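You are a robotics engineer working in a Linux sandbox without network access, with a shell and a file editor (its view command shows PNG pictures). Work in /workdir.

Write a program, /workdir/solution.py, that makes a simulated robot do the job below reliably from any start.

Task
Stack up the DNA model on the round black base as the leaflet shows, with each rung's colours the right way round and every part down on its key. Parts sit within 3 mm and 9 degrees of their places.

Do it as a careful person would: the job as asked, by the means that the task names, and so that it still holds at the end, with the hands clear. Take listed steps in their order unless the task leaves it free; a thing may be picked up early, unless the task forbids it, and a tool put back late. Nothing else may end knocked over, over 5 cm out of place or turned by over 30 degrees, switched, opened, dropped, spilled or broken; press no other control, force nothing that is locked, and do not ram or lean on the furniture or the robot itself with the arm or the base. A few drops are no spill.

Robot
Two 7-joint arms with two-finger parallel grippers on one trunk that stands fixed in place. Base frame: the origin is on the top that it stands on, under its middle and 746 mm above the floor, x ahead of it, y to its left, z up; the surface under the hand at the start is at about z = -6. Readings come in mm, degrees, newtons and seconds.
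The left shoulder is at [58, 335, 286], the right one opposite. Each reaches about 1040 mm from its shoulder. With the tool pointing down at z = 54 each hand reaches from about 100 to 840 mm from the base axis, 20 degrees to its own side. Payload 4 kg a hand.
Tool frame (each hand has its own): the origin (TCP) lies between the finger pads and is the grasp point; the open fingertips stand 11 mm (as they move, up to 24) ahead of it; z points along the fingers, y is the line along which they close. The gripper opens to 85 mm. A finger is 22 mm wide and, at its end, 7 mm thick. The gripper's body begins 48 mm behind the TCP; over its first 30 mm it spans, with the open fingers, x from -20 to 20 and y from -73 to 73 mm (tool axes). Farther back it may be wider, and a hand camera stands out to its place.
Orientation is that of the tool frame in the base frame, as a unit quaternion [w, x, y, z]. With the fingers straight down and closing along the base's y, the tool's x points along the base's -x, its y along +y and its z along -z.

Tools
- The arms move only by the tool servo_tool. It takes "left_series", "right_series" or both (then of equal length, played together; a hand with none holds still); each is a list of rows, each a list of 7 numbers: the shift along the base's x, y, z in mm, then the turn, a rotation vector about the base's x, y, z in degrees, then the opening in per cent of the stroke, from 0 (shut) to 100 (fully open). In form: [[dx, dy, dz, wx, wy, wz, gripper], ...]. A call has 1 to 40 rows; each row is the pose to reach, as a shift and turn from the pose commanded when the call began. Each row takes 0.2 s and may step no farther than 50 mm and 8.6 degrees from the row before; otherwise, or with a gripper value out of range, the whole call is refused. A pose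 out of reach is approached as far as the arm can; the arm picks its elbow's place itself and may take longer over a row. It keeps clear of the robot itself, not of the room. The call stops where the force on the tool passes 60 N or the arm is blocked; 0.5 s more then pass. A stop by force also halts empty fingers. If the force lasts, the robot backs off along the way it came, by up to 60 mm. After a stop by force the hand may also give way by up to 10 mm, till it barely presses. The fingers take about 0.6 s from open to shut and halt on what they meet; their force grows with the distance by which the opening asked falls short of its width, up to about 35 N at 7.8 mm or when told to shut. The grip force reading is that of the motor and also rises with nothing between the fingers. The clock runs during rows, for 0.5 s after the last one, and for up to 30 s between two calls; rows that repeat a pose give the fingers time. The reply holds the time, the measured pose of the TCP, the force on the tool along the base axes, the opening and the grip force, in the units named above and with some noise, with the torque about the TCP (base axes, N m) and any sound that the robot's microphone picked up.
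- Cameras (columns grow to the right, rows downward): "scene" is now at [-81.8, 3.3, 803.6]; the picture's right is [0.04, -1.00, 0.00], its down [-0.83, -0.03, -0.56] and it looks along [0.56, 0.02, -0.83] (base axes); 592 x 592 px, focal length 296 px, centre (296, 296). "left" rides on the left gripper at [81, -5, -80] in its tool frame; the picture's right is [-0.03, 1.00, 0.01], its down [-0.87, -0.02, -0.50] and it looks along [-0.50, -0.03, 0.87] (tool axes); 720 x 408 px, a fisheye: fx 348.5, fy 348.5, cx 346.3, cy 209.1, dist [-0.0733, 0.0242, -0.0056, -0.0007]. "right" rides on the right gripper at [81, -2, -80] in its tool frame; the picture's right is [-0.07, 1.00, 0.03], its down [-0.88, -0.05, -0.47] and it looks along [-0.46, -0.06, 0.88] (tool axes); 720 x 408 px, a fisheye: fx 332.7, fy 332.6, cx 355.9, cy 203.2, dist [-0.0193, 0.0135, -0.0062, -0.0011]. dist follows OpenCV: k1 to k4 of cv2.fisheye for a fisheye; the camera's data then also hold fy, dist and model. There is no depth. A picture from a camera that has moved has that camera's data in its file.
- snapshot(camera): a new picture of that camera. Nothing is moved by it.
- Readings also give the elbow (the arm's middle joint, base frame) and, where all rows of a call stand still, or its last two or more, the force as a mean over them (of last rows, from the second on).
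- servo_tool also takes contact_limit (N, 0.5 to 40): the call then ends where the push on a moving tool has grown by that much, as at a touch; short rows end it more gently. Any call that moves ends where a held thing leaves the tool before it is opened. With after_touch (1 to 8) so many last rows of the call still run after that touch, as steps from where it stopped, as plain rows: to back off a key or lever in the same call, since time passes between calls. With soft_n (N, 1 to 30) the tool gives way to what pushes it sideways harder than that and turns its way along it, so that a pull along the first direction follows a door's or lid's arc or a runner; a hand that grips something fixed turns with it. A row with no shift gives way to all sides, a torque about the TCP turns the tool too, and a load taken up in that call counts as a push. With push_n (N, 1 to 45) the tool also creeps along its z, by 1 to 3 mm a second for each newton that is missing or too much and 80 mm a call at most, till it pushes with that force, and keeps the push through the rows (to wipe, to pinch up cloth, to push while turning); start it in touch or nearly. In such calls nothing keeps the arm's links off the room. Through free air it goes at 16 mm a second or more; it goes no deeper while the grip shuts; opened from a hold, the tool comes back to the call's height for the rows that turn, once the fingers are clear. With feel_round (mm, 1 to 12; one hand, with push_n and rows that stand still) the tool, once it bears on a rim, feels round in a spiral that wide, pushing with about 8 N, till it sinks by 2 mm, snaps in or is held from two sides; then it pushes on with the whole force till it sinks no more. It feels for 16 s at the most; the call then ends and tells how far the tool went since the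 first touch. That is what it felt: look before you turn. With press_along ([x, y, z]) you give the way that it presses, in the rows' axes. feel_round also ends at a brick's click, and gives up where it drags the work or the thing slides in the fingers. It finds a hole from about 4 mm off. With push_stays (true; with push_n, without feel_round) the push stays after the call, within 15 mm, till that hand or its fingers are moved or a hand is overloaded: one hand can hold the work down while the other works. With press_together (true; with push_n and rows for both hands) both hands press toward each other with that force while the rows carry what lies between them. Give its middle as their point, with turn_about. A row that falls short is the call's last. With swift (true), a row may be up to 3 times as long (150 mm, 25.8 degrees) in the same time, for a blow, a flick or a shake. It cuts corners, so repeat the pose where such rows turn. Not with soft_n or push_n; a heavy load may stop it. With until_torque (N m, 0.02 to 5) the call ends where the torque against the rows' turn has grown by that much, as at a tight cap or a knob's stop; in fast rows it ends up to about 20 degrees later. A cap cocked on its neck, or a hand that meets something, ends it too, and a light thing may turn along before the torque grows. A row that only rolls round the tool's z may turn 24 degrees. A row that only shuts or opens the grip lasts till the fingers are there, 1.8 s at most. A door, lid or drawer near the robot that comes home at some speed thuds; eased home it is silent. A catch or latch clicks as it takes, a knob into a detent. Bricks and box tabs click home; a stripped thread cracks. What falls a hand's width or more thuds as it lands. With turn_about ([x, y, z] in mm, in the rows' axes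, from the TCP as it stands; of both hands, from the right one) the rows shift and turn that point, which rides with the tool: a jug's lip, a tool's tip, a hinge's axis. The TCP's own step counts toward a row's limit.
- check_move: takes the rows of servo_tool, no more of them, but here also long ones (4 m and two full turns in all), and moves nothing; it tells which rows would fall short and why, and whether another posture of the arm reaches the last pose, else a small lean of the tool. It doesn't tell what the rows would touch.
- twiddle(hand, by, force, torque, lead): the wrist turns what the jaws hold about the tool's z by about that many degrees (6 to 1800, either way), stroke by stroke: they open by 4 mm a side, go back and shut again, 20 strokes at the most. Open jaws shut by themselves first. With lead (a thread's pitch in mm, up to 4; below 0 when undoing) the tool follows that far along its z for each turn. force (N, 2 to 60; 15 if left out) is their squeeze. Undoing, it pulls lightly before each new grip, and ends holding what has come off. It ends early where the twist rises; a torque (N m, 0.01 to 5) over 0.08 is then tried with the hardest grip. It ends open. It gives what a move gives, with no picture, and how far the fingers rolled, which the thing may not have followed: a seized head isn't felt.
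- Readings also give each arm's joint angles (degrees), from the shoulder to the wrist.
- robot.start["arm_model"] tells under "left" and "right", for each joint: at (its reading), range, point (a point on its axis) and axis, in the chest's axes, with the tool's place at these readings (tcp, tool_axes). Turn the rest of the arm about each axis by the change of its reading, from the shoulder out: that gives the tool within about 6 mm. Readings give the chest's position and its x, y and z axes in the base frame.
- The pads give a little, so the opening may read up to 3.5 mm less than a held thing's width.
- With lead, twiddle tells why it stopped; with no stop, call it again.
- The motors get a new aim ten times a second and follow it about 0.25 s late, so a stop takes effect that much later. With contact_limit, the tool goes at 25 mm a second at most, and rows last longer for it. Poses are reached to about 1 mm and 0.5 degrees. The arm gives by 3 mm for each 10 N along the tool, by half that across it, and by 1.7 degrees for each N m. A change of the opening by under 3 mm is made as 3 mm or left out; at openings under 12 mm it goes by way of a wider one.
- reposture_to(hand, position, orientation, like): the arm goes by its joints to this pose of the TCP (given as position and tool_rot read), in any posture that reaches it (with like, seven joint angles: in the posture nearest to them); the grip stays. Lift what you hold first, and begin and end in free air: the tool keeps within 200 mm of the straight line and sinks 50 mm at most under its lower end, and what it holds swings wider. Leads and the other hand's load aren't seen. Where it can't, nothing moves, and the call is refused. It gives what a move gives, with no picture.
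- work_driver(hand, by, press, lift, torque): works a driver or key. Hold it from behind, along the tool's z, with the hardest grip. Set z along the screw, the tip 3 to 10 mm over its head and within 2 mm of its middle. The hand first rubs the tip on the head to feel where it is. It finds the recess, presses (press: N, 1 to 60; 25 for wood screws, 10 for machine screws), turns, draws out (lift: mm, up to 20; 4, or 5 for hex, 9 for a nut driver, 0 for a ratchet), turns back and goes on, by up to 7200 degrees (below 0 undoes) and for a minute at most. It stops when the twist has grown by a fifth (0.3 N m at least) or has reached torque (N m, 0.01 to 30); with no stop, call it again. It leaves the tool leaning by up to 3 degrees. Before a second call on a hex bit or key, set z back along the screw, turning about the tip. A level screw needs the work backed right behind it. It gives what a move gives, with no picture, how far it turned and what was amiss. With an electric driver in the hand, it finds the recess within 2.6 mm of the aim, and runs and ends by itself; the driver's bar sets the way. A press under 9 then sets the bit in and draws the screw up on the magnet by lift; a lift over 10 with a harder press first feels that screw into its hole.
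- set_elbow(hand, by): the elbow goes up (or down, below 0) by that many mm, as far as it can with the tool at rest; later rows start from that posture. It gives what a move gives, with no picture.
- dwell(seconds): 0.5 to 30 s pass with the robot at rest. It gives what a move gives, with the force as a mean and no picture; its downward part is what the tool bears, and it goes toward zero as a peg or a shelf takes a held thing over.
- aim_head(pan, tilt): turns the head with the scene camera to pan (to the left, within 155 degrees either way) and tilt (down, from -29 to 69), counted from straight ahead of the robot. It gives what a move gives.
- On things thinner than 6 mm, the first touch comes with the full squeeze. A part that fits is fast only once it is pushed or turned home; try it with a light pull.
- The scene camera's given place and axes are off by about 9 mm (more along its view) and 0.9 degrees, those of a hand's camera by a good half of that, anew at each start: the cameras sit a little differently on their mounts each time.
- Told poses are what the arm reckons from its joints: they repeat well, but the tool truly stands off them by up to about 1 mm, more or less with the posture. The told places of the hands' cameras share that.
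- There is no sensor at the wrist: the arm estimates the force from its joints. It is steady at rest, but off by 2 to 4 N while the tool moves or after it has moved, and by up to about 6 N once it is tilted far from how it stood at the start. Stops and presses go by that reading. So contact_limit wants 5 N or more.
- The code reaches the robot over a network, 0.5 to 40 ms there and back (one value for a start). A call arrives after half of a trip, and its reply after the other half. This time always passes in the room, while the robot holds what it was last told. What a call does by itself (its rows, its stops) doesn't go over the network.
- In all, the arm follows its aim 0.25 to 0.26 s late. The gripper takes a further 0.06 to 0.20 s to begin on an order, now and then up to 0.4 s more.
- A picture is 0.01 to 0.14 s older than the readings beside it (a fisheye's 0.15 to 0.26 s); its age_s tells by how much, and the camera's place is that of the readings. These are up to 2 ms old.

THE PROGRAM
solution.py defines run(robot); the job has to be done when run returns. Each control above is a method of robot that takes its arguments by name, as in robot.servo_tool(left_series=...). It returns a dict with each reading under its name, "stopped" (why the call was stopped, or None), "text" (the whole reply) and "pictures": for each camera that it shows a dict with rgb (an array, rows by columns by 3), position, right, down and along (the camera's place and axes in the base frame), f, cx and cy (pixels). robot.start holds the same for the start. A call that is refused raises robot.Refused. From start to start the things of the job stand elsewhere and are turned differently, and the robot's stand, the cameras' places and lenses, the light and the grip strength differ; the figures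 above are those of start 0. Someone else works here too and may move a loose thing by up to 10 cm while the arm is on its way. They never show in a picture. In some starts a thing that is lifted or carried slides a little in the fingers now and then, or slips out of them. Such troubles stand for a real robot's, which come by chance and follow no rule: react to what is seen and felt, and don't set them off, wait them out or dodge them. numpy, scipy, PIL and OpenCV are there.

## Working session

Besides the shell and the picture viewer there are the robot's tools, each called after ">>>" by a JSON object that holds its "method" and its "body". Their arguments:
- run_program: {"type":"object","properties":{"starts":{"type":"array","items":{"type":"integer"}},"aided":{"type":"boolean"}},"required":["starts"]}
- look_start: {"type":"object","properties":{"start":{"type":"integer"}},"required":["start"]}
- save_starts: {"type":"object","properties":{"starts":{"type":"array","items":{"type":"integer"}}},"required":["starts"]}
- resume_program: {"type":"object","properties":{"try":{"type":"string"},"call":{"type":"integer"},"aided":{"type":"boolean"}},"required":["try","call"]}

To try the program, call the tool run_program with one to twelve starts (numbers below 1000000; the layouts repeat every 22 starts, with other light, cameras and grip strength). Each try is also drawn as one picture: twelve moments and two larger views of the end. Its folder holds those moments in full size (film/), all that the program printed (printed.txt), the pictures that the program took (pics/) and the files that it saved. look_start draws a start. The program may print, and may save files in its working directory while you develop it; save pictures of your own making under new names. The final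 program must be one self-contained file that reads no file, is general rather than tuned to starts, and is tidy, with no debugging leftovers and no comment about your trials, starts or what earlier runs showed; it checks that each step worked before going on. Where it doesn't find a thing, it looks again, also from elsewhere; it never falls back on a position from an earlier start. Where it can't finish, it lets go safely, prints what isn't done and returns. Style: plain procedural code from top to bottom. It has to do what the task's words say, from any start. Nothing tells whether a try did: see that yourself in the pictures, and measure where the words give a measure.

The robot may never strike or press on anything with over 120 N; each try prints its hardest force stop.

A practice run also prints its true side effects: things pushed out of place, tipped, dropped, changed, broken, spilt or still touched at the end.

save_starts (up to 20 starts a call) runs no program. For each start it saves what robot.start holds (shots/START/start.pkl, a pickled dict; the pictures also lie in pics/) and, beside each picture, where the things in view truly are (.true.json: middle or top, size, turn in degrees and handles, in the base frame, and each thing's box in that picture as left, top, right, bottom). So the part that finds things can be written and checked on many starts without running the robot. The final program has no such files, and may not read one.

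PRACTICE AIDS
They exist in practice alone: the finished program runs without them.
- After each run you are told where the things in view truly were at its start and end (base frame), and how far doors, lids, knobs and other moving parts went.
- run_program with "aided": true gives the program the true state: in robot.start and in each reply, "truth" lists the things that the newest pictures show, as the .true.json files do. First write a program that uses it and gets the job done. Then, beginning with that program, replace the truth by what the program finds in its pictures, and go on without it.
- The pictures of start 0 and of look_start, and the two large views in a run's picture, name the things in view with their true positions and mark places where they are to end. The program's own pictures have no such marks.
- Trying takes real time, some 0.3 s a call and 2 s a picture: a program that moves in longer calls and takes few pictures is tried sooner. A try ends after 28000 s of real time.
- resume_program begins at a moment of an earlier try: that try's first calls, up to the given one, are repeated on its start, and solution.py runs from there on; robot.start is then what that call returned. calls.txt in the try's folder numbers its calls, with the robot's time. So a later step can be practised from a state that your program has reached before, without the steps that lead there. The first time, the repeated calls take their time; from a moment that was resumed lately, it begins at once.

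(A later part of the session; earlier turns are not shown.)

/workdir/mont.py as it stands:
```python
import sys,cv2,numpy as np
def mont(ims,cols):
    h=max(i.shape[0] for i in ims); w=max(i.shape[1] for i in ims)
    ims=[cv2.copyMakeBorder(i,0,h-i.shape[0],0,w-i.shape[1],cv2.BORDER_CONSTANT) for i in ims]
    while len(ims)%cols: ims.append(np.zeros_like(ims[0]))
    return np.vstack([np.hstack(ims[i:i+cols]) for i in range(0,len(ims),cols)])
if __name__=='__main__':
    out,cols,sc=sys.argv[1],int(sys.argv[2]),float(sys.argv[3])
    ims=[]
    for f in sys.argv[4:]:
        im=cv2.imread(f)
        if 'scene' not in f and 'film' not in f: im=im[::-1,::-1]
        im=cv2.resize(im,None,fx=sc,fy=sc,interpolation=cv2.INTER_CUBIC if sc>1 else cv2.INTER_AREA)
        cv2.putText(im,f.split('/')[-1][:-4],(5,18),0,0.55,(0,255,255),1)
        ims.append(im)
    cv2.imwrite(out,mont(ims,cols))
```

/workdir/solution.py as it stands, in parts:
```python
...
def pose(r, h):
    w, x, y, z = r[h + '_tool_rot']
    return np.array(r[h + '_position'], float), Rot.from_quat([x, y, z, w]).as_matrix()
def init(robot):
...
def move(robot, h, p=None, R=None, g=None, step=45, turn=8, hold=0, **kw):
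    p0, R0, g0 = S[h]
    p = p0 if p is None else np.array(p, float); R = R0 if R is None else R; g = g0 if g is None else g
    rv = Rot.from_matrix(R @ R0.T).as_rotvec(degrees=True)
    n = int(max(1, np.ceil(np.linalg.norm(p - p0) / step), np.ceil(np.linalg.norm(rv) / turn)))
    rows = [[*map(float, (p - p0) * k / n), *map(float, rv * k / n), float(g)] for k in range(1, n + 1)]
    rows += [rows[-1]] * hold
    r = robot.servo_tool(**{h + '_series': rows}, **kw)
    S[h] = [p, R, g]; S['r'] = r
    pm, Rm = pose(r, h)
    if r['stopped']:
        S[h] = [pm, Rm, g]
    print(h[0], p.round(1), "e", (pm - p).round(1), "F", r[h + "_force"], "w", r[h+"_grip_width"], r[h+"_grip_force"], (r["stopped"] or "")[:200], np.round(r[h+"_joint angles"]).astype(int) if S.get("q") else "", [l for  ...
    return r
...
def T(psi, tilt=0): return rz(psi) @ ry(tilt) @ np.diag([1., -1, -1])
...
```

View /workdir/v/a.png

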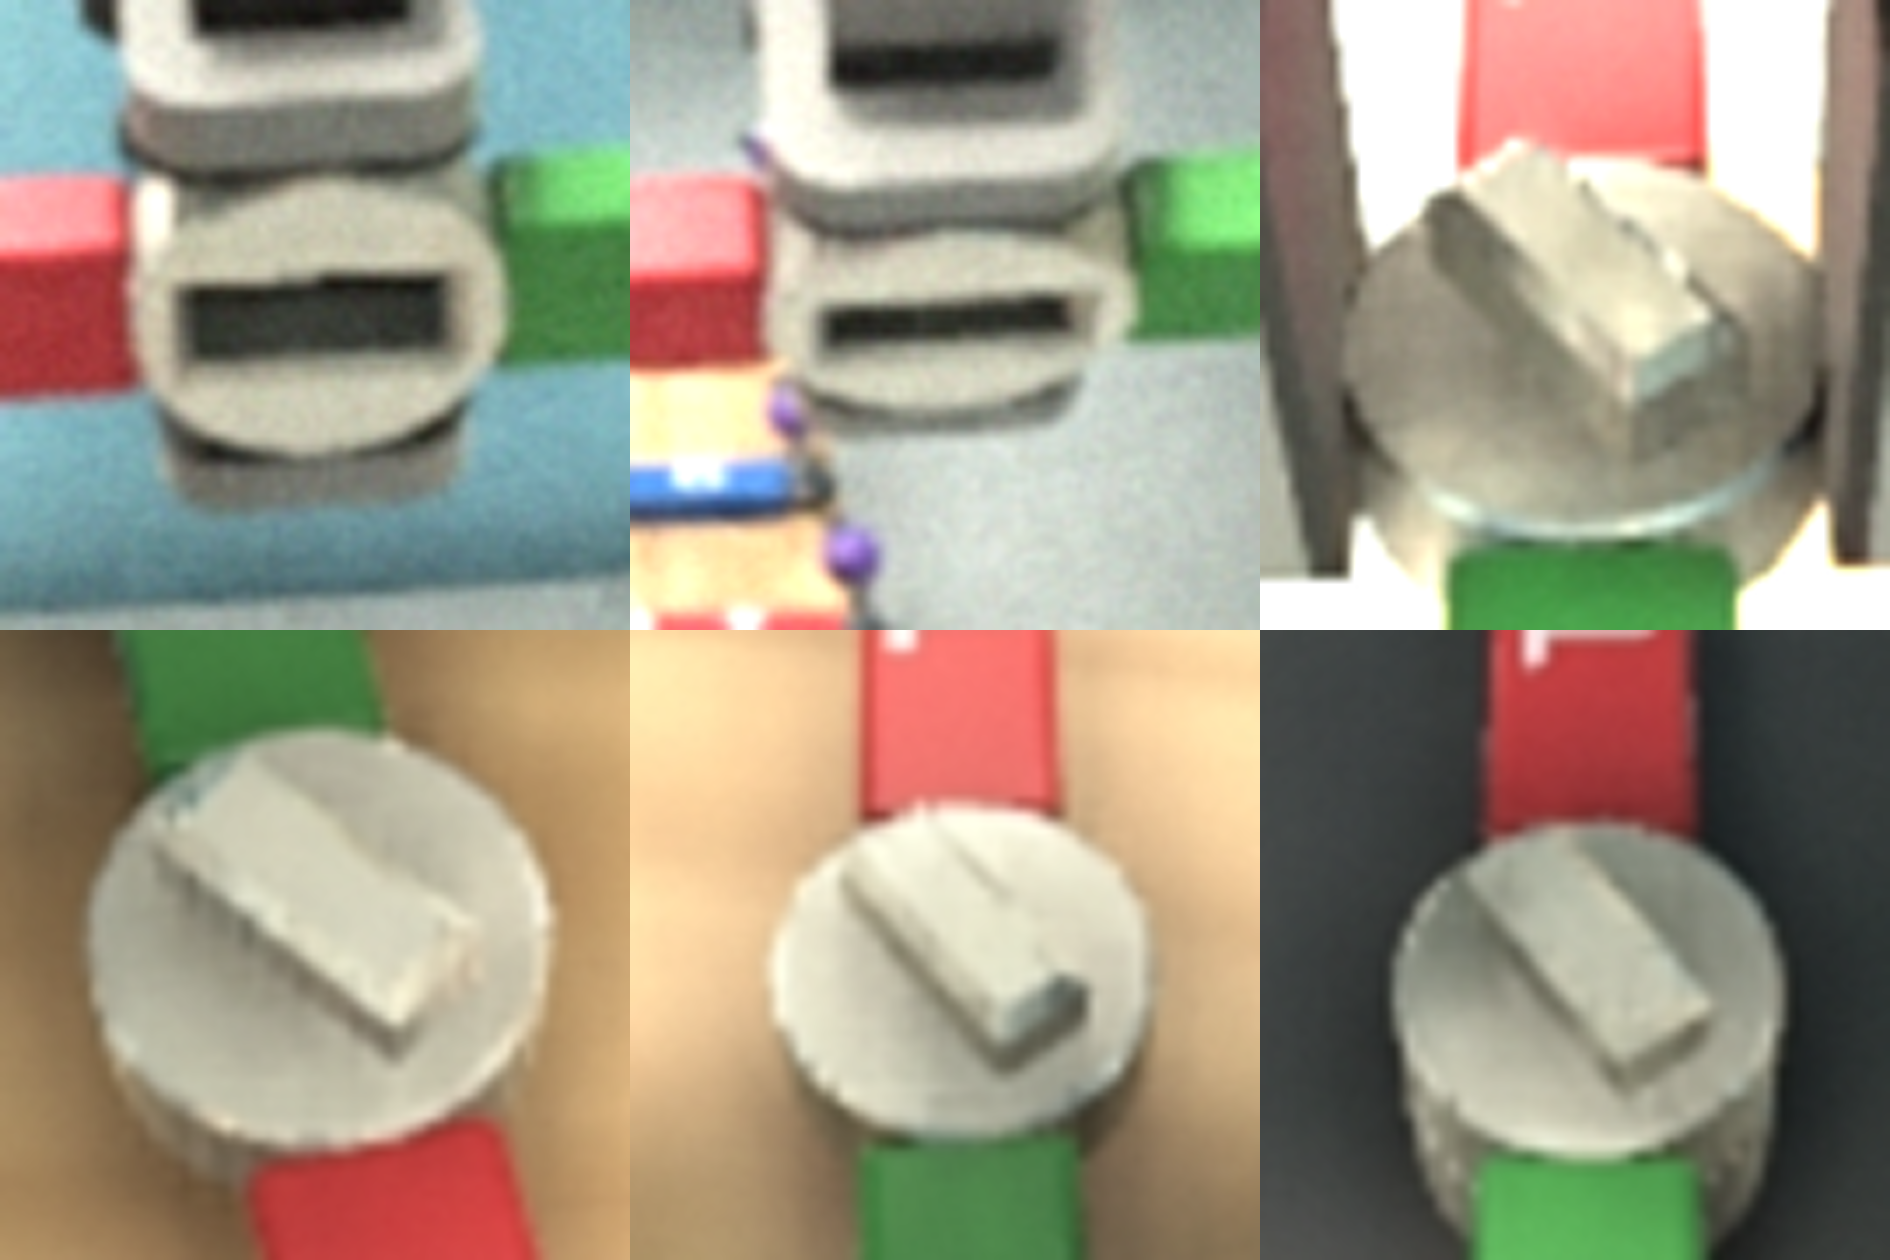

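```bash
cd /workdir
cat > chk.py <<'E'
import pickle,cv2,numpy as np,json
from mont import mont
def proj(c,P):
    d=P-c['position'];x=d@c['right'];y=d@c['down'];z=d@c['along']
    if 'dist' in c:
        r=np.hypot(x,y);t=np.arctan2(r,z);k=c['dist'];td=t*(1+k[0]*t**2+k[1]*t**4+k[2]*t**6+k[3]*t**8);td=np.where(t<1.2,td,9)
        return (c['cx']+c['f']*td*x/r).astype('f'),(c['cy']+c['fy']*td*y/r).astype('f')
    return (c['cx']+c['f']*x/z).astype('f'),(c['cy']+c['f']*y/z).astype('f')
if __name__=='__main__':
  A=[];B=[]
  for s in range(22):
    st=pickle.load(open(f'shots/{s}/start.pkl','rb'));c=st['pictures']['scene']
    X,Y=np.meshgrid(np.arange(900,-200,-5.),np.arange(900,-900,-5.),indexing='ij')
    im=cv2.remap(c['rgb'][...,::-1],*proj(c,np.dstack([X,Y,X*0-5])),1)
    for y in (-700,-600,-500,500,600,700): cv2.line(im,((900-y)//5,60),((900-y)//5,140),(0,0,255) if abs(y)==600 else (0,255,255),1)
    cv2.putText(im,str(s),(5,18),0,0.6,(0,255,255),2);A.append(im)
  cv2.imwrite('v/a.png',mont(A,5))
  for s in range(26):
    st=pickle.load(open(f'shots/{s}/start.pkl','rb'))
    L=[t for t in json.load(open(f'shots/{s}/pics/000_scene.true.json'))['things'] if 'leaf' in t['name']]
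    if not L: continue
    L=L[0];a=np.radians(L['yaw']);ex=np.array([np.cos(a),np.sin(a),0]);ey=np.array([-np.sin(a),np.cos(a),0])
    o=np.array(L['centre'])-96.5*ey-[0,0,132.5];up=ey*np.sin(np.radians(27))+[0,0,np.cos(np.radians(27))]
    V,U=np.meshgrid(np.arange(300,0,-1.15),np.arange(-215,215,1.15),indexing='ij')
    h=min(('left','right'),key=lambda h:np.linalg.norm(st['pictures'][h]['position']-(o+[-150,0,350])));c=st['pictures'][h]
    im=cv2.remap(c['rgb'][...,::-1],*proj(c,o+U[...,None]*ex+V[...,None]*up),1);cv2.putText(im,str(s),(5,18),0,0.6,(0,0,255),2);B.append(im)
  cv2.imwrite('v/b.png',mont(B[:20],5))
E
python3 chk.py
```

```text
(no output)
```

View /workdir/v/a.png

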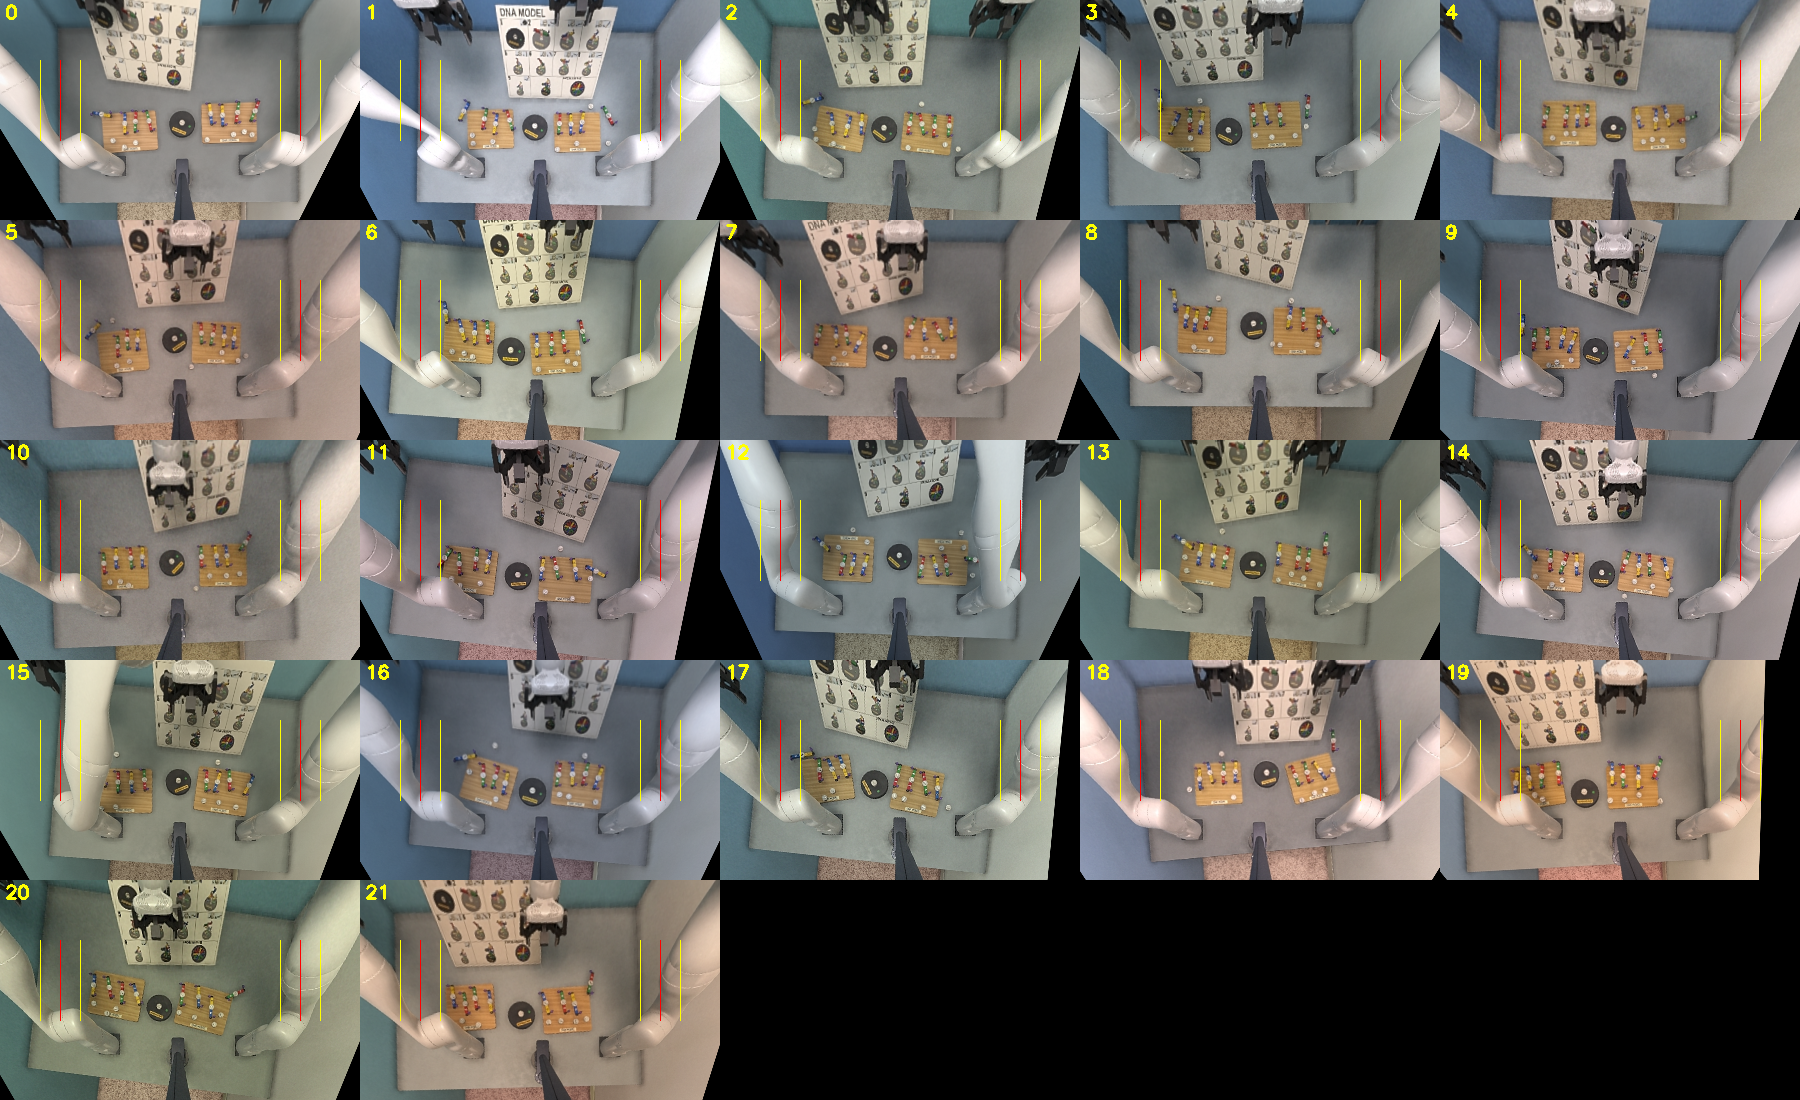

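View /workdir/v/b.png

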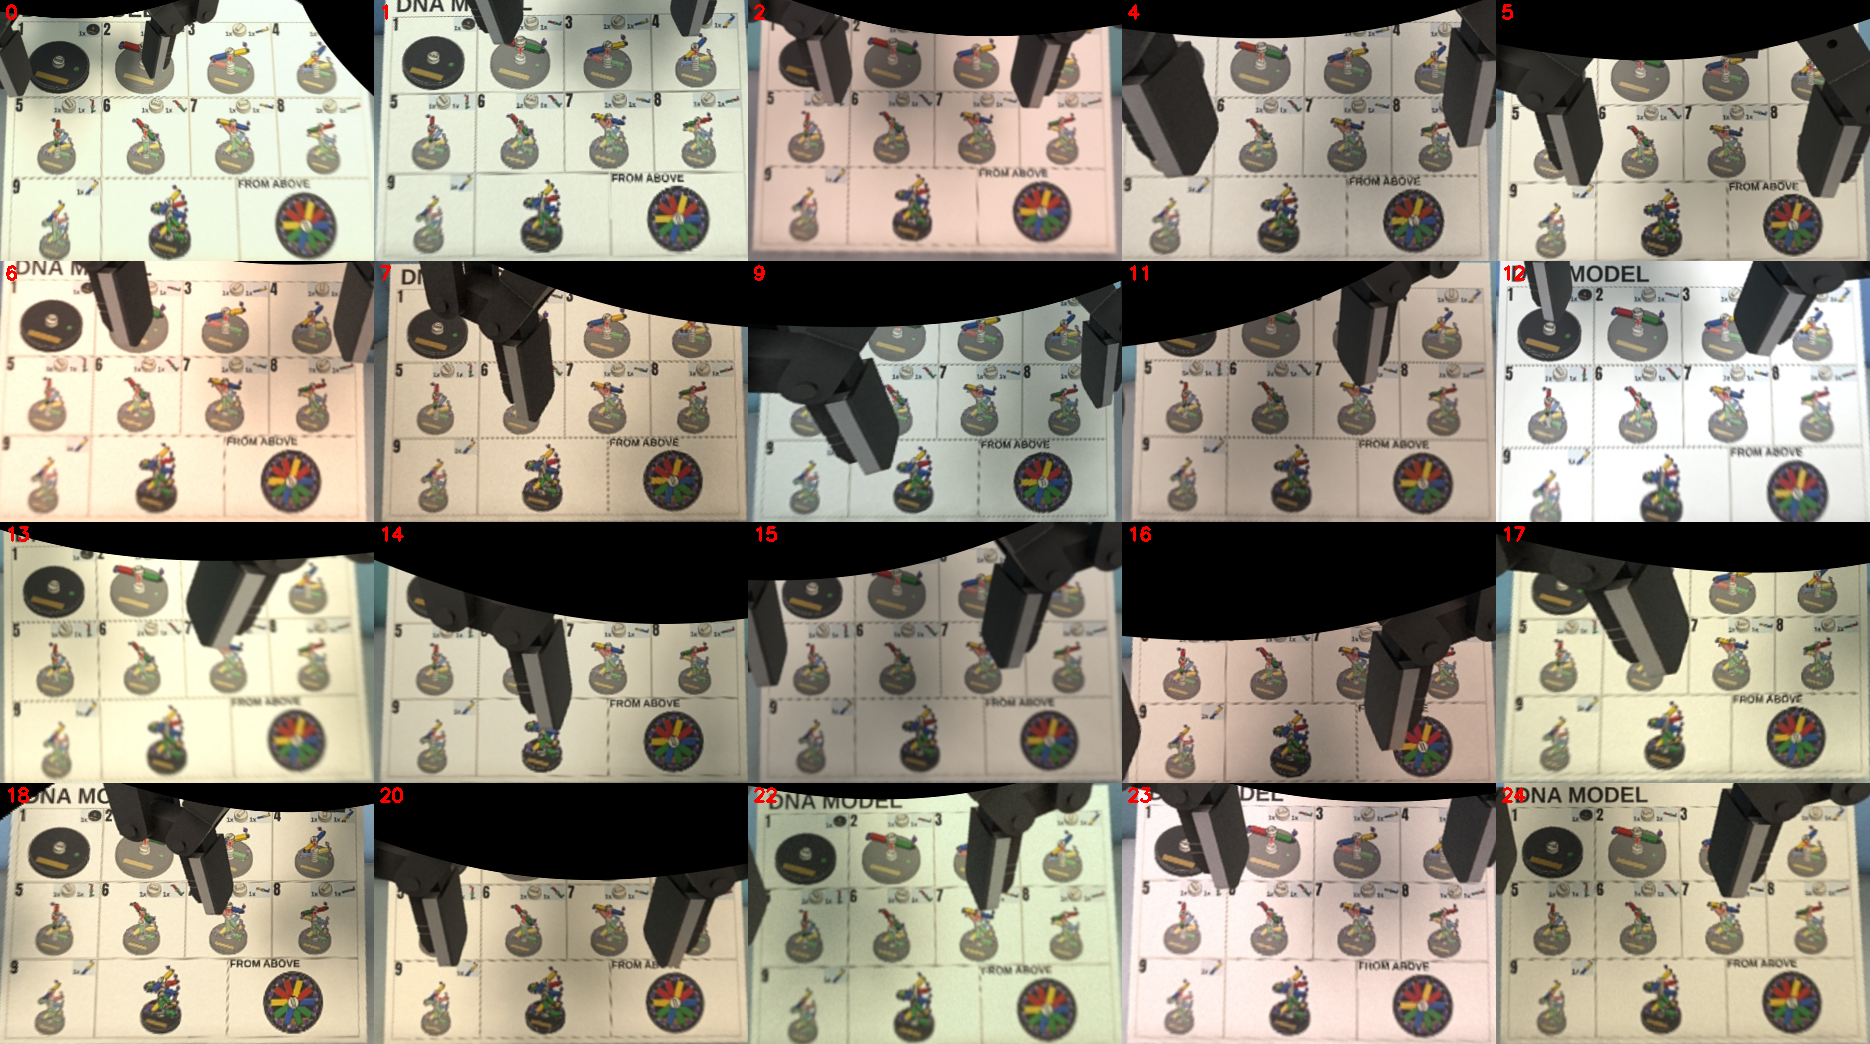

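```bash
cd /workdir
mkdir -p src; cat > src/b_geom.py <<'E'


# ---------------------------------------------------------------- frames and cameras

def turn(axis, degrees):
    """Rotation matrix about the x, y or z axis."""
    c, s = np.cos(np.radians(degrees)), np.sin(np.radians(degrees))
    if axis == "x":
        return np.array([[1, 0, 0], [0, c, -s], [0, s, c]])
    if axis == "y":
        return np.array([[c, 0, s], [0, 1, 0], [-s, 0, c]])
    return np.array([[c, -s, 0], [s, c, 0], [0, 0, 1]])


def frame(position=(0, 0, 0), rotation=None):
    pose = np.eye(4)
    pose[:3, 3] = position
    if rotation is not None:
        pose[:3, :3] = rotation
    return pose


def inverse(pose):
    return frame(-pose[:3, :3].T @ pose[:3, 3], pose[:3, :3].T)


def apply(pose, points):
    return np.asarray(points, float) @ pose[:3, :3].T + pose[:3, 3]


def shifted(pose, by):
    return frame(pose[:3, 3] + by, pose[:3, :3])


def nudged(pose, change):
    """The pose shifted (mm) and turned (degrees) about its own origin, in the outer axes."""
    spin = cv2.Rodrigues(np.radians(np.asarray(change[3:6], float)))[0]
    return frame(pose[:3, 3] + change[:3], spin @ pose[:3, :3])


def difference(pose, origin):
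    """The change that nudges origin to pose."""
    spin = Rotation.from_matrix(pose[:3, :3] @ origin[:3, :3].T).as_rotvec(degrees=True)
    return np.r_[pose[:3, 3] - origin[:3, 3], spin]


def wrap(degrees, period=360.0):
    return (degrees + period / 2) % period - period / 2


def heading(vector):
    return float(np.degrees(np.arctan2(vector[1], vector[0])))


def yaw_of(pose):
    return heading(pose[:3, 0])


def tilt_of(pose):
    return float(np.degrees(np.arccos(np.clip(pose[2, 2], -1, 1))))


def upright(position, yaw):
    return frame(position, turn("z", yaw))


def tool_axes(yaw, lean=0.0):
    """Fingers down, the camera toward yaw, the wrist leaning that way by lean."""
    return turn("z", yaw) @ turn("y", lean) @ np.diag([1.0, -1.0, -1.0])


def camera_frame(picture):
    axes = np.column_stack([picture["right"], picture["down"], picture["along"]])
    return frame(picture["position"], Rotation.from_matrix(axes).as_matrix())


def balanced(rgb):
    """The picture as floats, with the colour cast taken out of its greys."""
    image = rgb.astype(np.float32) / 255
    some = image[::4, ::4].reshape(-1, 3)
    some = some[(some.min(1) > 0.15) & (some.max(1) < 0.97)]
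    tint = np.log(some) - np.log(some).mean(1, keepdims=True)
    cast = np.zeros(3)
    for radius in (0.22, 0.18, 0.14, 0.1, 0.08):
        near = np.linalg.norm(tint - cast, axis=1) < radius
        if near.sum() > 200:
            cast = np.median(tint[near], axis=0)
    return image * np.exp(-cast).astype(np.float32)


def make_view(picture, pose=None, tool=None, opening=None):
    """A picture with its lens, its camera's pose and, for a hand, where the fingers are."""
    return {"image": cv2.GaussianBlur(balanced(picture["rgb"]), (0, 0), 0.7),
            "pose": camera_frame(picture) if pose is None else pose,
            "focal": np.array([picture["f"], picture.get("fy", picture["f"])]),
            "centre": np.array([picture["cx"], picture["cy"]]) - 0.5,
            "dist": picture.get("dist"), "tool": tool, "opening": opening}


def project(view, points):
    """Pixels of points of the base frame; what lies behind the camera lands far outside."""
    local = (np.asarray(points, float) - view["pose"][:3, 3]) @ view["pose"][:3, :3]
    off = np.maximum(np.hypot(local[..., 0], local[..., 1]), 1e-9)
    angle = np.arctan2(off, local[..., 2])
    if view["dist"] is None:
        radius = np.tan(np.minimum(angle, 1.5))
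    else:
        k, square = view["dist"], angle ** 2
        radius = angle * (1 + square * (k[0] + square * (k[1] + square * (k[2] + square * k[3]))))
        radius = np.where(angle < 1.2, radius, 10 * angle)
    return view["centre"] + view["focal"] * local[..., :2] * (radius / off)[..., None]


def sample(image, pixels):
    """The image at an array of pixels with two leading axes."""
    pixels = pixels.astype(np.float32)
    return cv2.remap(image, pixels[..., 0], pixels[..., 1], cv2.INTER_LINEAR,
                     borderMode=cv2.BORDER_REPLICATE)


def crosses_box(eye, points, low, high):
    """Which of the lines from the eye to the points pass through the box."""
    span = points - eye
    span = np.where(np.abs(span) < 1e-9, 1e-9, span)
    first, second = (np.asarray(low) - eye) / span, (np.asarray(high) - eye) / span
    enter, leave = np.minimum(first, second).max(-1), np.maximum(first, second).min(-1)
    return (enter < leave) & (enter < 1) & (leave > 0)


def in_sight(view, points):
    """Which points fall inside the picture and are not behind the camera's own hand."""
    points = np.asarray(points, float)
    pixels = project(view, points)
    size = np.array(view["image"].shape[1::-1])
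    seen = ((pixels > 3) & (pixels < size - 4)).all(-1)
    if view["tool"] is None:
        return seen
    seen &= np.linalg.norm((pixels - view["centre"]) / view["focal"], axis=-1) < 0.98
    to_tool = inverse(view["tool"])
    eye, local = apply(to_tool, view["pose"][:3, 3]), apply(to_tool, points)
    half, tip = view["opening"] / 2, fingertip(view["opening"])
    for side in np.array([[1, 1, 1], [1, -1, 1]]):
        seen &= ~crosses_box(eye * side, local * side, (-12, half - 0.7, -20), (12, half + 14, tip + 1))
        seen &= ~crosses_box(eye * side, local * side, (-19, half - 0.7, -60), (19, half + 36, tip - 37))
    return seen & ~crosses_box(eye, local, (-22, -75, -90), (22, 75, -46))


def fingertip(opening):
    """How far the fingertips stand ahead of the TCP at this opening."""
    return float(np.interp(opening, (0, 25, 41, 60, 85), (24.2, 23.8, 22.4, 19.0, 11.0)))


def hue_sat_val(image):
    return cv2.split(cv2.cvtColor(np.ascontiguousarray(image, np.float32), cv2.COLOR_RGB2HSV))


def colour_masks(image):
    hue, sat, val = hue_sat_val(image)
    return {name: (np.abs(wrap(hue - middle)) < spread) & (sat > least) & (val > 0.12)
            for name, (middle, spread, least) in COLOURS.items()}


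def plan_view(view, low, high, height, pitch):
    """The picture laid on a level plane: the image, the point of each pixel, and which are seen."""
    x, y = np.meshgrid(np.arange(low[0], high[0], pitch), np.arange(low[1], high[1], pitch), indexing="ij")
    points = np.dstack([x, y, np.full(x.shape, float(height))])
    return sample(view["image"], project(view, points)), points, in_sight(view, points)


def blobs(mask, points, least, most):
    """The points of each connected patch whose area (mm2) lies between least and most."""
    cell = np.linalg.norm(points[1, 0] - points[0, 0]) ** 2
    count, labels, stats, _ = cv2.connectedComponentsWithStats(mask.astype(np.uint8))
    return [points[labels == k] for k in range(1, count) if least < stats[k, 4] * cell < most]


def long_axis(points):
    """Direction of a level patch, with its length and width as a rectangle."""
    spread, axes = np.linalg.eigh(np.cov(points[:, :2].T))
    width, length = np.sqrt(12 * np.maximum(spread, 0))
    return np.r_[axes[:, 1], 0], length, width
E
cat > geo.py <<'E'
import numpy as np, cv2, pickle, json, glob
from scipy.spatial.transform import Rotation
from mont import mont
COLOURS={}
exec(open('src/b_geom.py').read())
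def tool_pose(r,h):
    w,x,y,z=r[h+'_tool_rot']; return frame(r[h+'_position'],Rotation.from_quat([x,y,z,w]).as_matrix())
def load(path):
    out=[]
    for tag,h,p,r in pickle.load(open(path,'rb')):
        if h=='scene': continue
        v=make_view(p,None,tool_pose(r,h),r[h+'_grip_width']); v['h']=h; v['tag']=tag; v['mount']=inverse(v['tool'])@v['pose']; out.append(v)
    return out
def ring(r,z,n,c=(0,0),a0=0,a1=360):
    a=np.radians(np.linspace(a0,a1,n,endpoint=False)); return np.c_[c[0]+r*np.cos(a),c[1]+r*np.sin(a),a*0+z],np.c_[-np.sin(a),np.cos(a),a*0]
def seg(a,b,n):
    a,b=np.array(a,float),np.array(b,float);t=np.linspace(.12,.88,n)[:,None];return a+(b-a)*t,np.tile((b-a)/np.linalg.norm(b-a),(n,1))
def cyl(r,z0,z1,eye,n,bottom=True):
    h=heading(eye);w=np.degrees(np.arccos(min(1,R0(r)/np.hypot(*eye[:2]))));o=[ring(r,z1,n)]
    if w>25:
        if bottom:o.append(ring(r,z0,n//3,a0=h-w*.8,a1=h+w*.8))
    return o
R0=lambda r:round(r/5)*5
def ball(c,r,eye,n=20):
    d=eye-c;d/=np.linalg.norm(d);u=np.cross(d,[1,.1,0]);u/=np.linalg.norm(u);w=np.cross(d,u);a=np.linspace(0,2*np.pi,n,endpoint=False)[:,None]
    return c+r*(u*np.cos(a)+w*np.sin(a)),-u*np.sin(a)+w*np.cos(a)
def base_model(D,eye):
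    o=cyl(D['R'],0,D['H'],eye,90,False)+cyl(D['pr'],D['H'],D['ph'],eye,36)+[ring(D['dr'],D['lz'],20,(D['dx'],0))]
    c=[(D['lx0'],D['ly0']),(D['lx1'],D['ly0']),(D['lx1'],D['ly1']),(D['lx0'],D['ly1'])]
    o+=[seg((*c[i],D['lz']),(*c[(i+1)%4],D['lz']),(20,6)[i%2]) for i in range(4)]
    return np.vstack([a for a,b in o]),np.vstack([b for a,b in o])
def rung_model(D,eye):
    o=[ring(D['hr'],D['hh'],40)]
    for s in (1,-1):
        m=np.array([s,s,1.]);e=eye*m
        o.append(ball(np.array([D['px'],D['py'],D['pz']])*m,D['prad'],eye)); o.append(ball(np.array([D['bx'],0,D['bz']])*m,D['br'],eye))
        for t in (1,-1):
            z=D['az0'] if e[1]*t>6 else D['az1']
            o.append(seg(np.array([16,t*D['aw'],z])*m,np.array([46,t*D['aw'],z])*m,12))
    return np.vstack([a for a,b in o]),np.vstack([b for a,b in o])
def edges(v,P,T,R):
    uv=project(v,P);t=project(v,P+.1*T)-uv;t/=np.linalg.norm(t,axis=1,keepdims=True)+1e-12;n=t[:,::-1]*[1,-1]
    s=np.arange(-R-1,R+1.01,.5);pr=sum(sample(v['image'],uv[:,None]+n[:,None]*s[None,:,None]+k*t[:,None]) for k in(-1,0,1))/3
    g=np.linalg.norm(pr[:,2:]-pr[:,:-2],axis=2);s=s[2:-2];pk=(g[:,1:-1]>=g[:,2:])&(g[:,1:-1]>g[:,:-2])
    sc=g[:,1:-1]*pk*np.exp(-.5*(s/R)**2);k=sc.argmax(1);i=np.arange(len(k));a,b,c=g[i,k],g[i,k+1],g[i,k+2]
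    d=s[k]+.25*(a-c)/np.minimum(a-2*b+c,-1e-6)*pk[i,k];w=np.clip(sc[i,k]/.05,0,1)**2*in_sight(v,P)
    return uv+n*d[:,None],n,w
def solve(V,objs,D,free,mounts,sched):
    keys=list(free);hs=sorted(mounts)
    for R in sched:
        obs=[]
        for v in V:
            v['pose']=v['tool']@mounts[v['h']]
            for j,(mod,pose,h) in enumerate(objs):
                if h!=v['h'] or np.linalg.norm(pose[:3,3]-v['pose'][:3,3])>290: continue
                eye=apply(inverse(pose),v['pose'][:3,3]);P,T=mod(D,eye);vv=dict(v,pose=nudged(v['pose'],v.get('d',np.zeros(6))))
                q,n,w=edges(vv,apply(pose,P),T@pose[:3,:3].T,R)
                if w.sum()>15: obs.append((V.index(v) if 0 else [id(x) for x in V].index(id(v)),j,eye,q,n,w))
        N=len(keys)+6*len(hs)+4*len(objs)
        def un(x):
            DD=dict(D,**{k:D[k]+x[i] for i,k in enumerate(keys)});o=len(keys)
            M={h:nudged(mounts[h],x[o+6*i:o+6*i+6]) for i,h in enumerate(hs)};o+=6*len(hs)
            O=[(m,nudged(p,np.r_[x[o+4*i:o+4*i+3],0,0,x[o+4*i+3]]),h) for i,(m,p,h) in enumerate(objs)]
            return DD,M,O,[v.get('d',np.zeros(6))+x[N+6*i:N+6*i+6] for i,v in enumerate(V)]
        def res(x):
            DD,M,O,dv=un(x);r=[]
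            for i,j,eye,q,n,w in obs:
                v=V[i];r.append(((project(dict(v,pose=nudged(v['tool']@M[v['h']],dv[i])),apply(O[j][1],O[j][0](DD,eye)[0]))-q)*n).sum(1))
            return np.concatenate(r),np.concatenate([d/np.array([.3]*3+[.08]*3)*1.0 for d in dv])
        x=np.zeros(N+6*len(V));r0,p0=res(x);J=[np.r_[res(x+e*1e-3)] for e in np.eye(len(x))];J=(np.array(J)-np.r_[r0,p0]).T/1e-3
        W0=np.concatenate([o[5] for o in obs]);r=np.r_[r0,p0]
        for it in range(6):
            rr=(r+J@x)[:len(r0)];w=np.r_[W0/(1+(rr/(R/4))**2)**(1 if it<2 else 2),np.ones(len(p0))]
            x=-np.linalg.solve(J.T@(J*w[:,None])+.02*np.eye(len(x)),J.T@(w*r))
        D,mounts,objs,dv=un(x)
        for v,d in zip(V,dv): v['d']=d
    print('med',np.median(np.abs(rr[W0>.5])))
    return D,mounts,objs
def draw(v,mod,pose,D,mounts,half=60,sc=4):
    vv=dict(v,pose=nudged(v['tool']@mounts[v['h']],v.get('d',np.zeros(6))));P,T=mod(D,apply(inverse(pose),vv['pose'][:3,3]));uv=project(vv,apply(pose,P));c=(uv.max(0)+uv.min(0))/2;half=(uv.max(0)-uv.min(0)).max()/2+12;sc=240/half
    M=np.array([[sc,0,240-sc*c[0]],[0,sc,240-sc*c[1]]]);im=(np.clip(cv2.warpAffine(v['image'],M,(480,480),flags=2),0,1)*255).astype('u1')[...,::-1].copy()
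    for p in uv*sc+M[:,2]: cv2.circle(im,(int(p[0]*8),int(p[1]*8)),8,(255,0,255),-1,cv2.LINE_AA,3)
    return im
if __name__=='__main__':
    V=load('runs/005_start0/log.pkl');mounts={v['h']:v['mount'] for v in V}
    # coarse: green dot bundle
    from scipy.optimize import least_squares
    for h in mounts:
        ob=[]
        for v in V:
            if v['h']!=h: continue
            H,S,_=hue_sat_val(v['image']);m=(abs(H-125)<30)&(S>.25)&(_>.4);n,l,st,c=cv2.connectedComponentsWithStats(m.astype('u1'));e=project(v,[250,-42,8]);k=min([k for k in range(1,n) if st[k,4]>60],key=lambda k:np.linalg.norm(c[k]-e))
            if np.linalg.norm(c[k]-e)<30: ob.append((v,c[k]))
        f=lambda x:np.r_[np.concatenate([project(dict(v,pose=v['tool']@nudged(mounts[h],x)),x[6:])-c for v,c in ob]),x[:3]/10,x[3:6]]
        s=least_squares(f,np.r_[np.zeros(6),250,-42,8],loss='soft_l1');print(h,len(ob),s.x.round(2),np.abs(s.fun).max());mounts[h]=nudged(mounts[h],s.x)
    D=dict(R=63,H=14,lz=14,pr=10,ph=29,dr=4,dx=43,lx0=-33,lx1=33,ly0=-45,ly1=-31,hr=12.25,hh=10,px=47,py=16,pz=15,prad=5,bx=51,bz=5,br=5.5,az0=1,az1=9,aw=6)
    objs=[(base_model,upright([266,-2,-6.4],-112),h) for h in mounts]
    fr=[k for k in list(D)[:11] if k!='lz']
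    D,mounts,objs=solve(V,objs,D,fr,mounts,[14,10,7,4,2,1.5])
    objs+=[(rung_model,upright([x,y,1.5],a),h) for h in mounts for x,y,a in((282,161,12),(313,-142,6),(305,-200,1))]
    D,mounts,objs=solve(V,objs,D,fr+[k for k in list(D)[11:] if k!='hh'],mounts,[5,4,3,2,1.5])
    print({k:round(float(x),2) for k,x in D.items()})
    for m,p,h in objs: print(h,p[:3,3].round(2),round(yaw_of(p),2))
    for h in mounts: print(h,difference(mounts[h],[v for v in V if v['h']==h][0]['mount']).round(2))
    print(np.std([v['d'] for v in V],0).round(2))
    pickle.dump((D,mounts),open('geo0.pkl','wb'))
    cv2.imwrite('v/a.png',mont([draw(V[i],*objs[0 if i<9 else 1][:2],D,mounts) for i in (0,3,4,7,9,13)]+[draw(V[0],*objs[2][:2],D,mounts),draw(V[9],*objs[6][:2],D,mounts)],4))
E
time python3 geo.py
```

```text
left 9 [-3.220e+00  2.340e+00  3.620e+00  5.500e-01 -3.900e-01 -1.900e-01
  2.514e+02 -3.831e+01  1.138e+01] 0.5530451533601671
right 9 [ 1.2800e+00  8.2000e-01 -1.5400e+00  5.0000e-02  3.0000e-01 -5.0000e-02
  2.5216e+02 -3.8790e+01  1.2830e+01] 1.44423672728945
med 0.14125822089517326
med 0.17332840821325735
{'R': 63.69, 'H': 10.64, 'lz': 14.0, 'pr': 12.4, 'ph': 24.85, 'dr': 4.91, 'dx': 39.33, 'lx0': -34.59, 'lx1': 34.53, 'ly0': -46.37, 'ly1': -32.31, 'hr': 12.37, 'hh': 10.0, 'px': 48.71, 'py': 15.03, 'pz': 15.1, 'prad': 5.62, 'bx': 51.27, 'bz': 4.63, 'br': 6.0, 'az0': 1.87, 'az1': 9.11, 'aw': 6.56}
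left [266.25  -1.87  -3.11] -112.55
right [266.9   -1.78  -1.03] -112.36
left [2.8201e+02 1.6119e+02 1.6000e-01] 12.32
left [ 312.26 -141.75    0.49] 6.22
left [ 304.95 -199.86    0.47] 0.77
right [282.26 161.26   2.44] 12.52
right [ 313.14 -141.41    2.73] 6.17
right [ 306.24 -199.91    2.38] 0.75
left [-3.72  1.99  4.8   0.37 -0.23 -0.15]
right [-0.62  1.46 -1.   -0.01  0.64  0.14]
[0.14 0.15 0.16 0.04 0.03 0.04]
real	0m17.769s
user	0m19.053s
sys	0m0.200s
```

View /workdir/v/a.png

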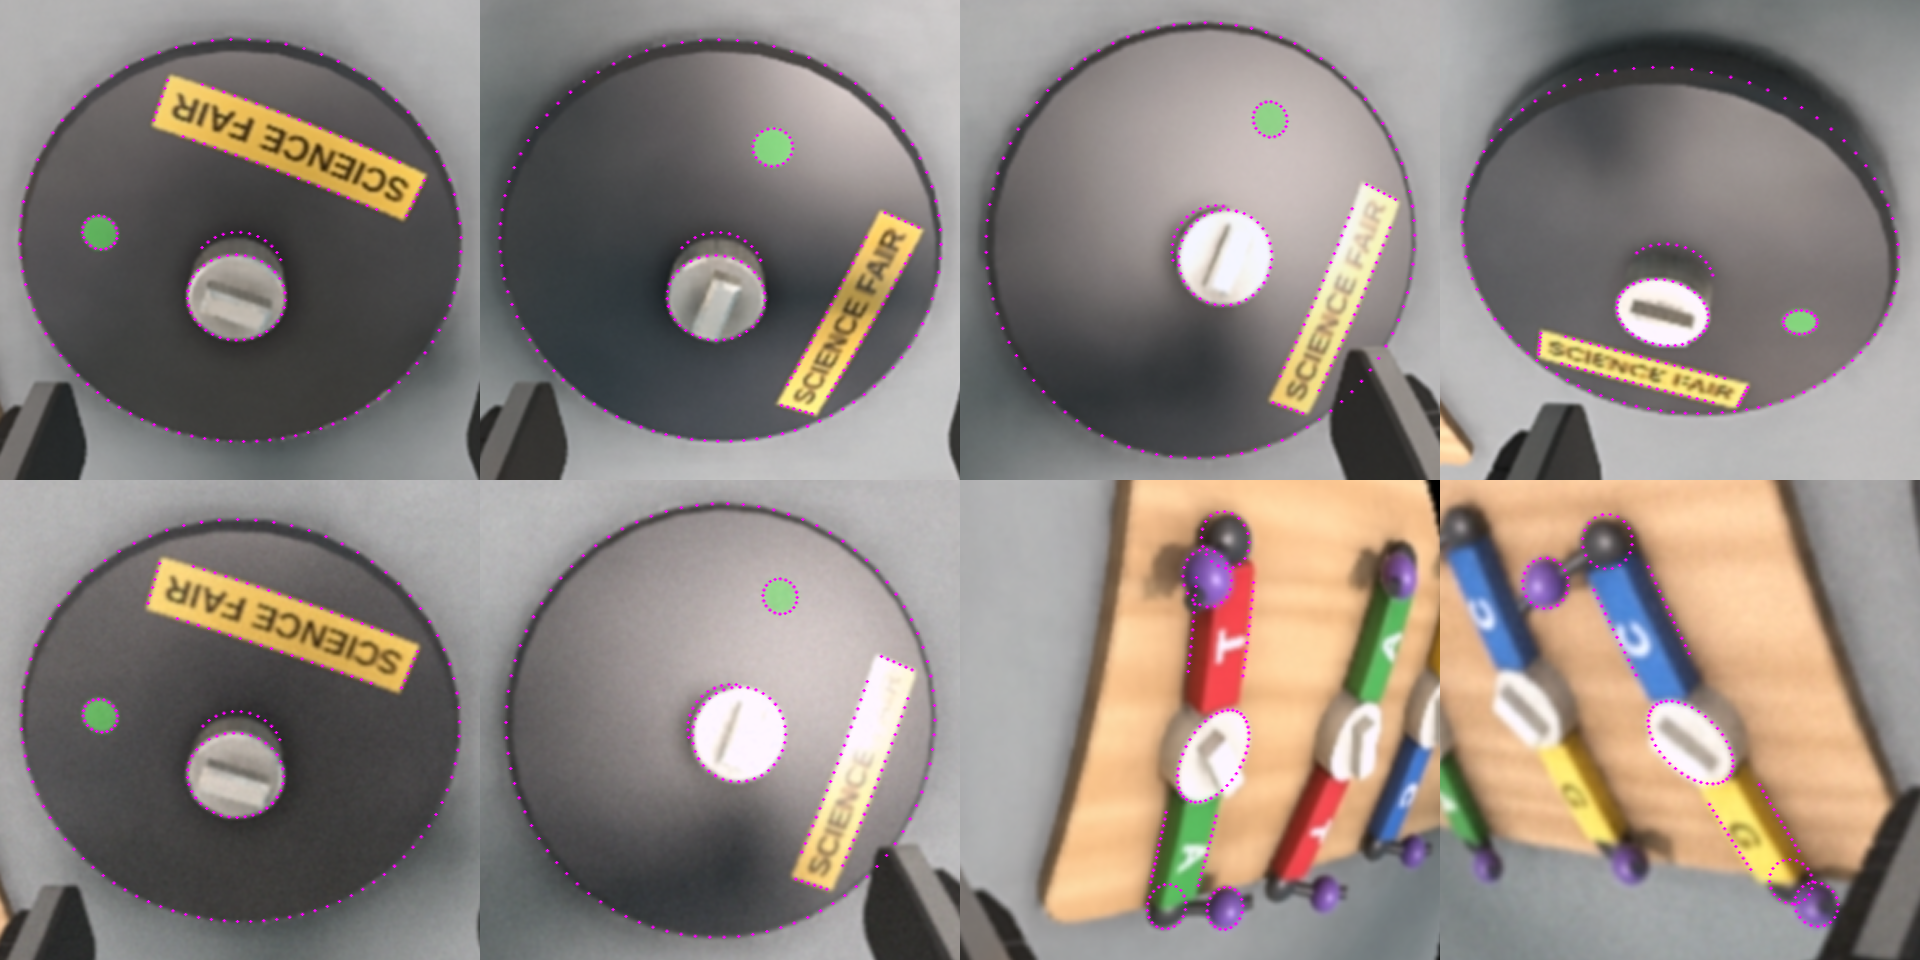

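```bash
cd /workdir
cat > lf.py <<'E'
from geo import *
from scipy.optimize import least_squares
D,M=pickle.load(open('geo0.pkl','rb'));m0=load('runs/005_start0/log.pkl')[0]['mount']
def ld(n):
    p=json.load(open(f'runs/004_start0/pics/{n:03d}_left.json'));p['rgb']=cv2.imread(f'runs/004_start0/pics/{n:03d}_left.png')[...,::-1]
    t=camera_frame(p)@inverse(m0);return make_view(p,t@M['left'],t,85)
V=[ld(n) for n in (5,7,10,12,14,17,19,21,23,26,28,30,32)]
x=np.array([561-95.3,148+15.1,-6,-99,63,210,297.])
def mod(x):
    c=[(-x[5],0,0),(x[5],0,0),(x[5],x[6],0),(-x[5],x[6],0)];o=[seg(c[i],c[(i+1)%4],40) for i in range(4)]
    F=frame(x[:3],turn('z',x[3])@turn('x',x[4]));return apply(F,np.vstack([a for a,b in o])),np.vstack([b for a,b in o])@F[:3,:3].T,F
for R in (25,15,8,4,2):
    ob=[edges(v,*mod(x)[:2],R) for v in V]
    x=least_squares(lambda x:np.concatenate([((project(v,mod(x)[0])-q)*n).sum(1)*w for v,(q,n,w) in zip(V,ob)]),x,loss='cauchy',f_scale=R/4).x
print(x.round(1))
F=mod(x)[2];k=4;Y,X=np.meshgrid(np.arange(300,-3,-1/k),np.arange(-215,215,1/k),indexing='ij');P=apply(F,np.dstack([X,Y,X*0]))
A=0;W=0
for v in V:
    w=in_sight(v,P)*(150/np.linalg.norm(P-v['pose'][:3,3],axis=2))**12*(project(v,P)[...,1]<250);A=A+w[...,None]*sample(v['image'],project(v,P));W=W+w
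im=(np.clip(A/(W[...,None]+1e-12),0,1)*255).astype('u1')[...,::-1].copy();cv2.imwrite('v/sheet.png',im)
for u in range(-200,201,20): cv2.line(im,((u+215)*k,0),((u+215)*k,12),(255,0,0));cv2.putText(im,str(u),((u+215)*k-12,26),0,.4,(255,0,0))
cv2.imwrite('v/a.png',im)
E
python3 lf.py
```

```text
[467.4 160.9  -2.4 -98.6  60.1 211.7 301. ]
```

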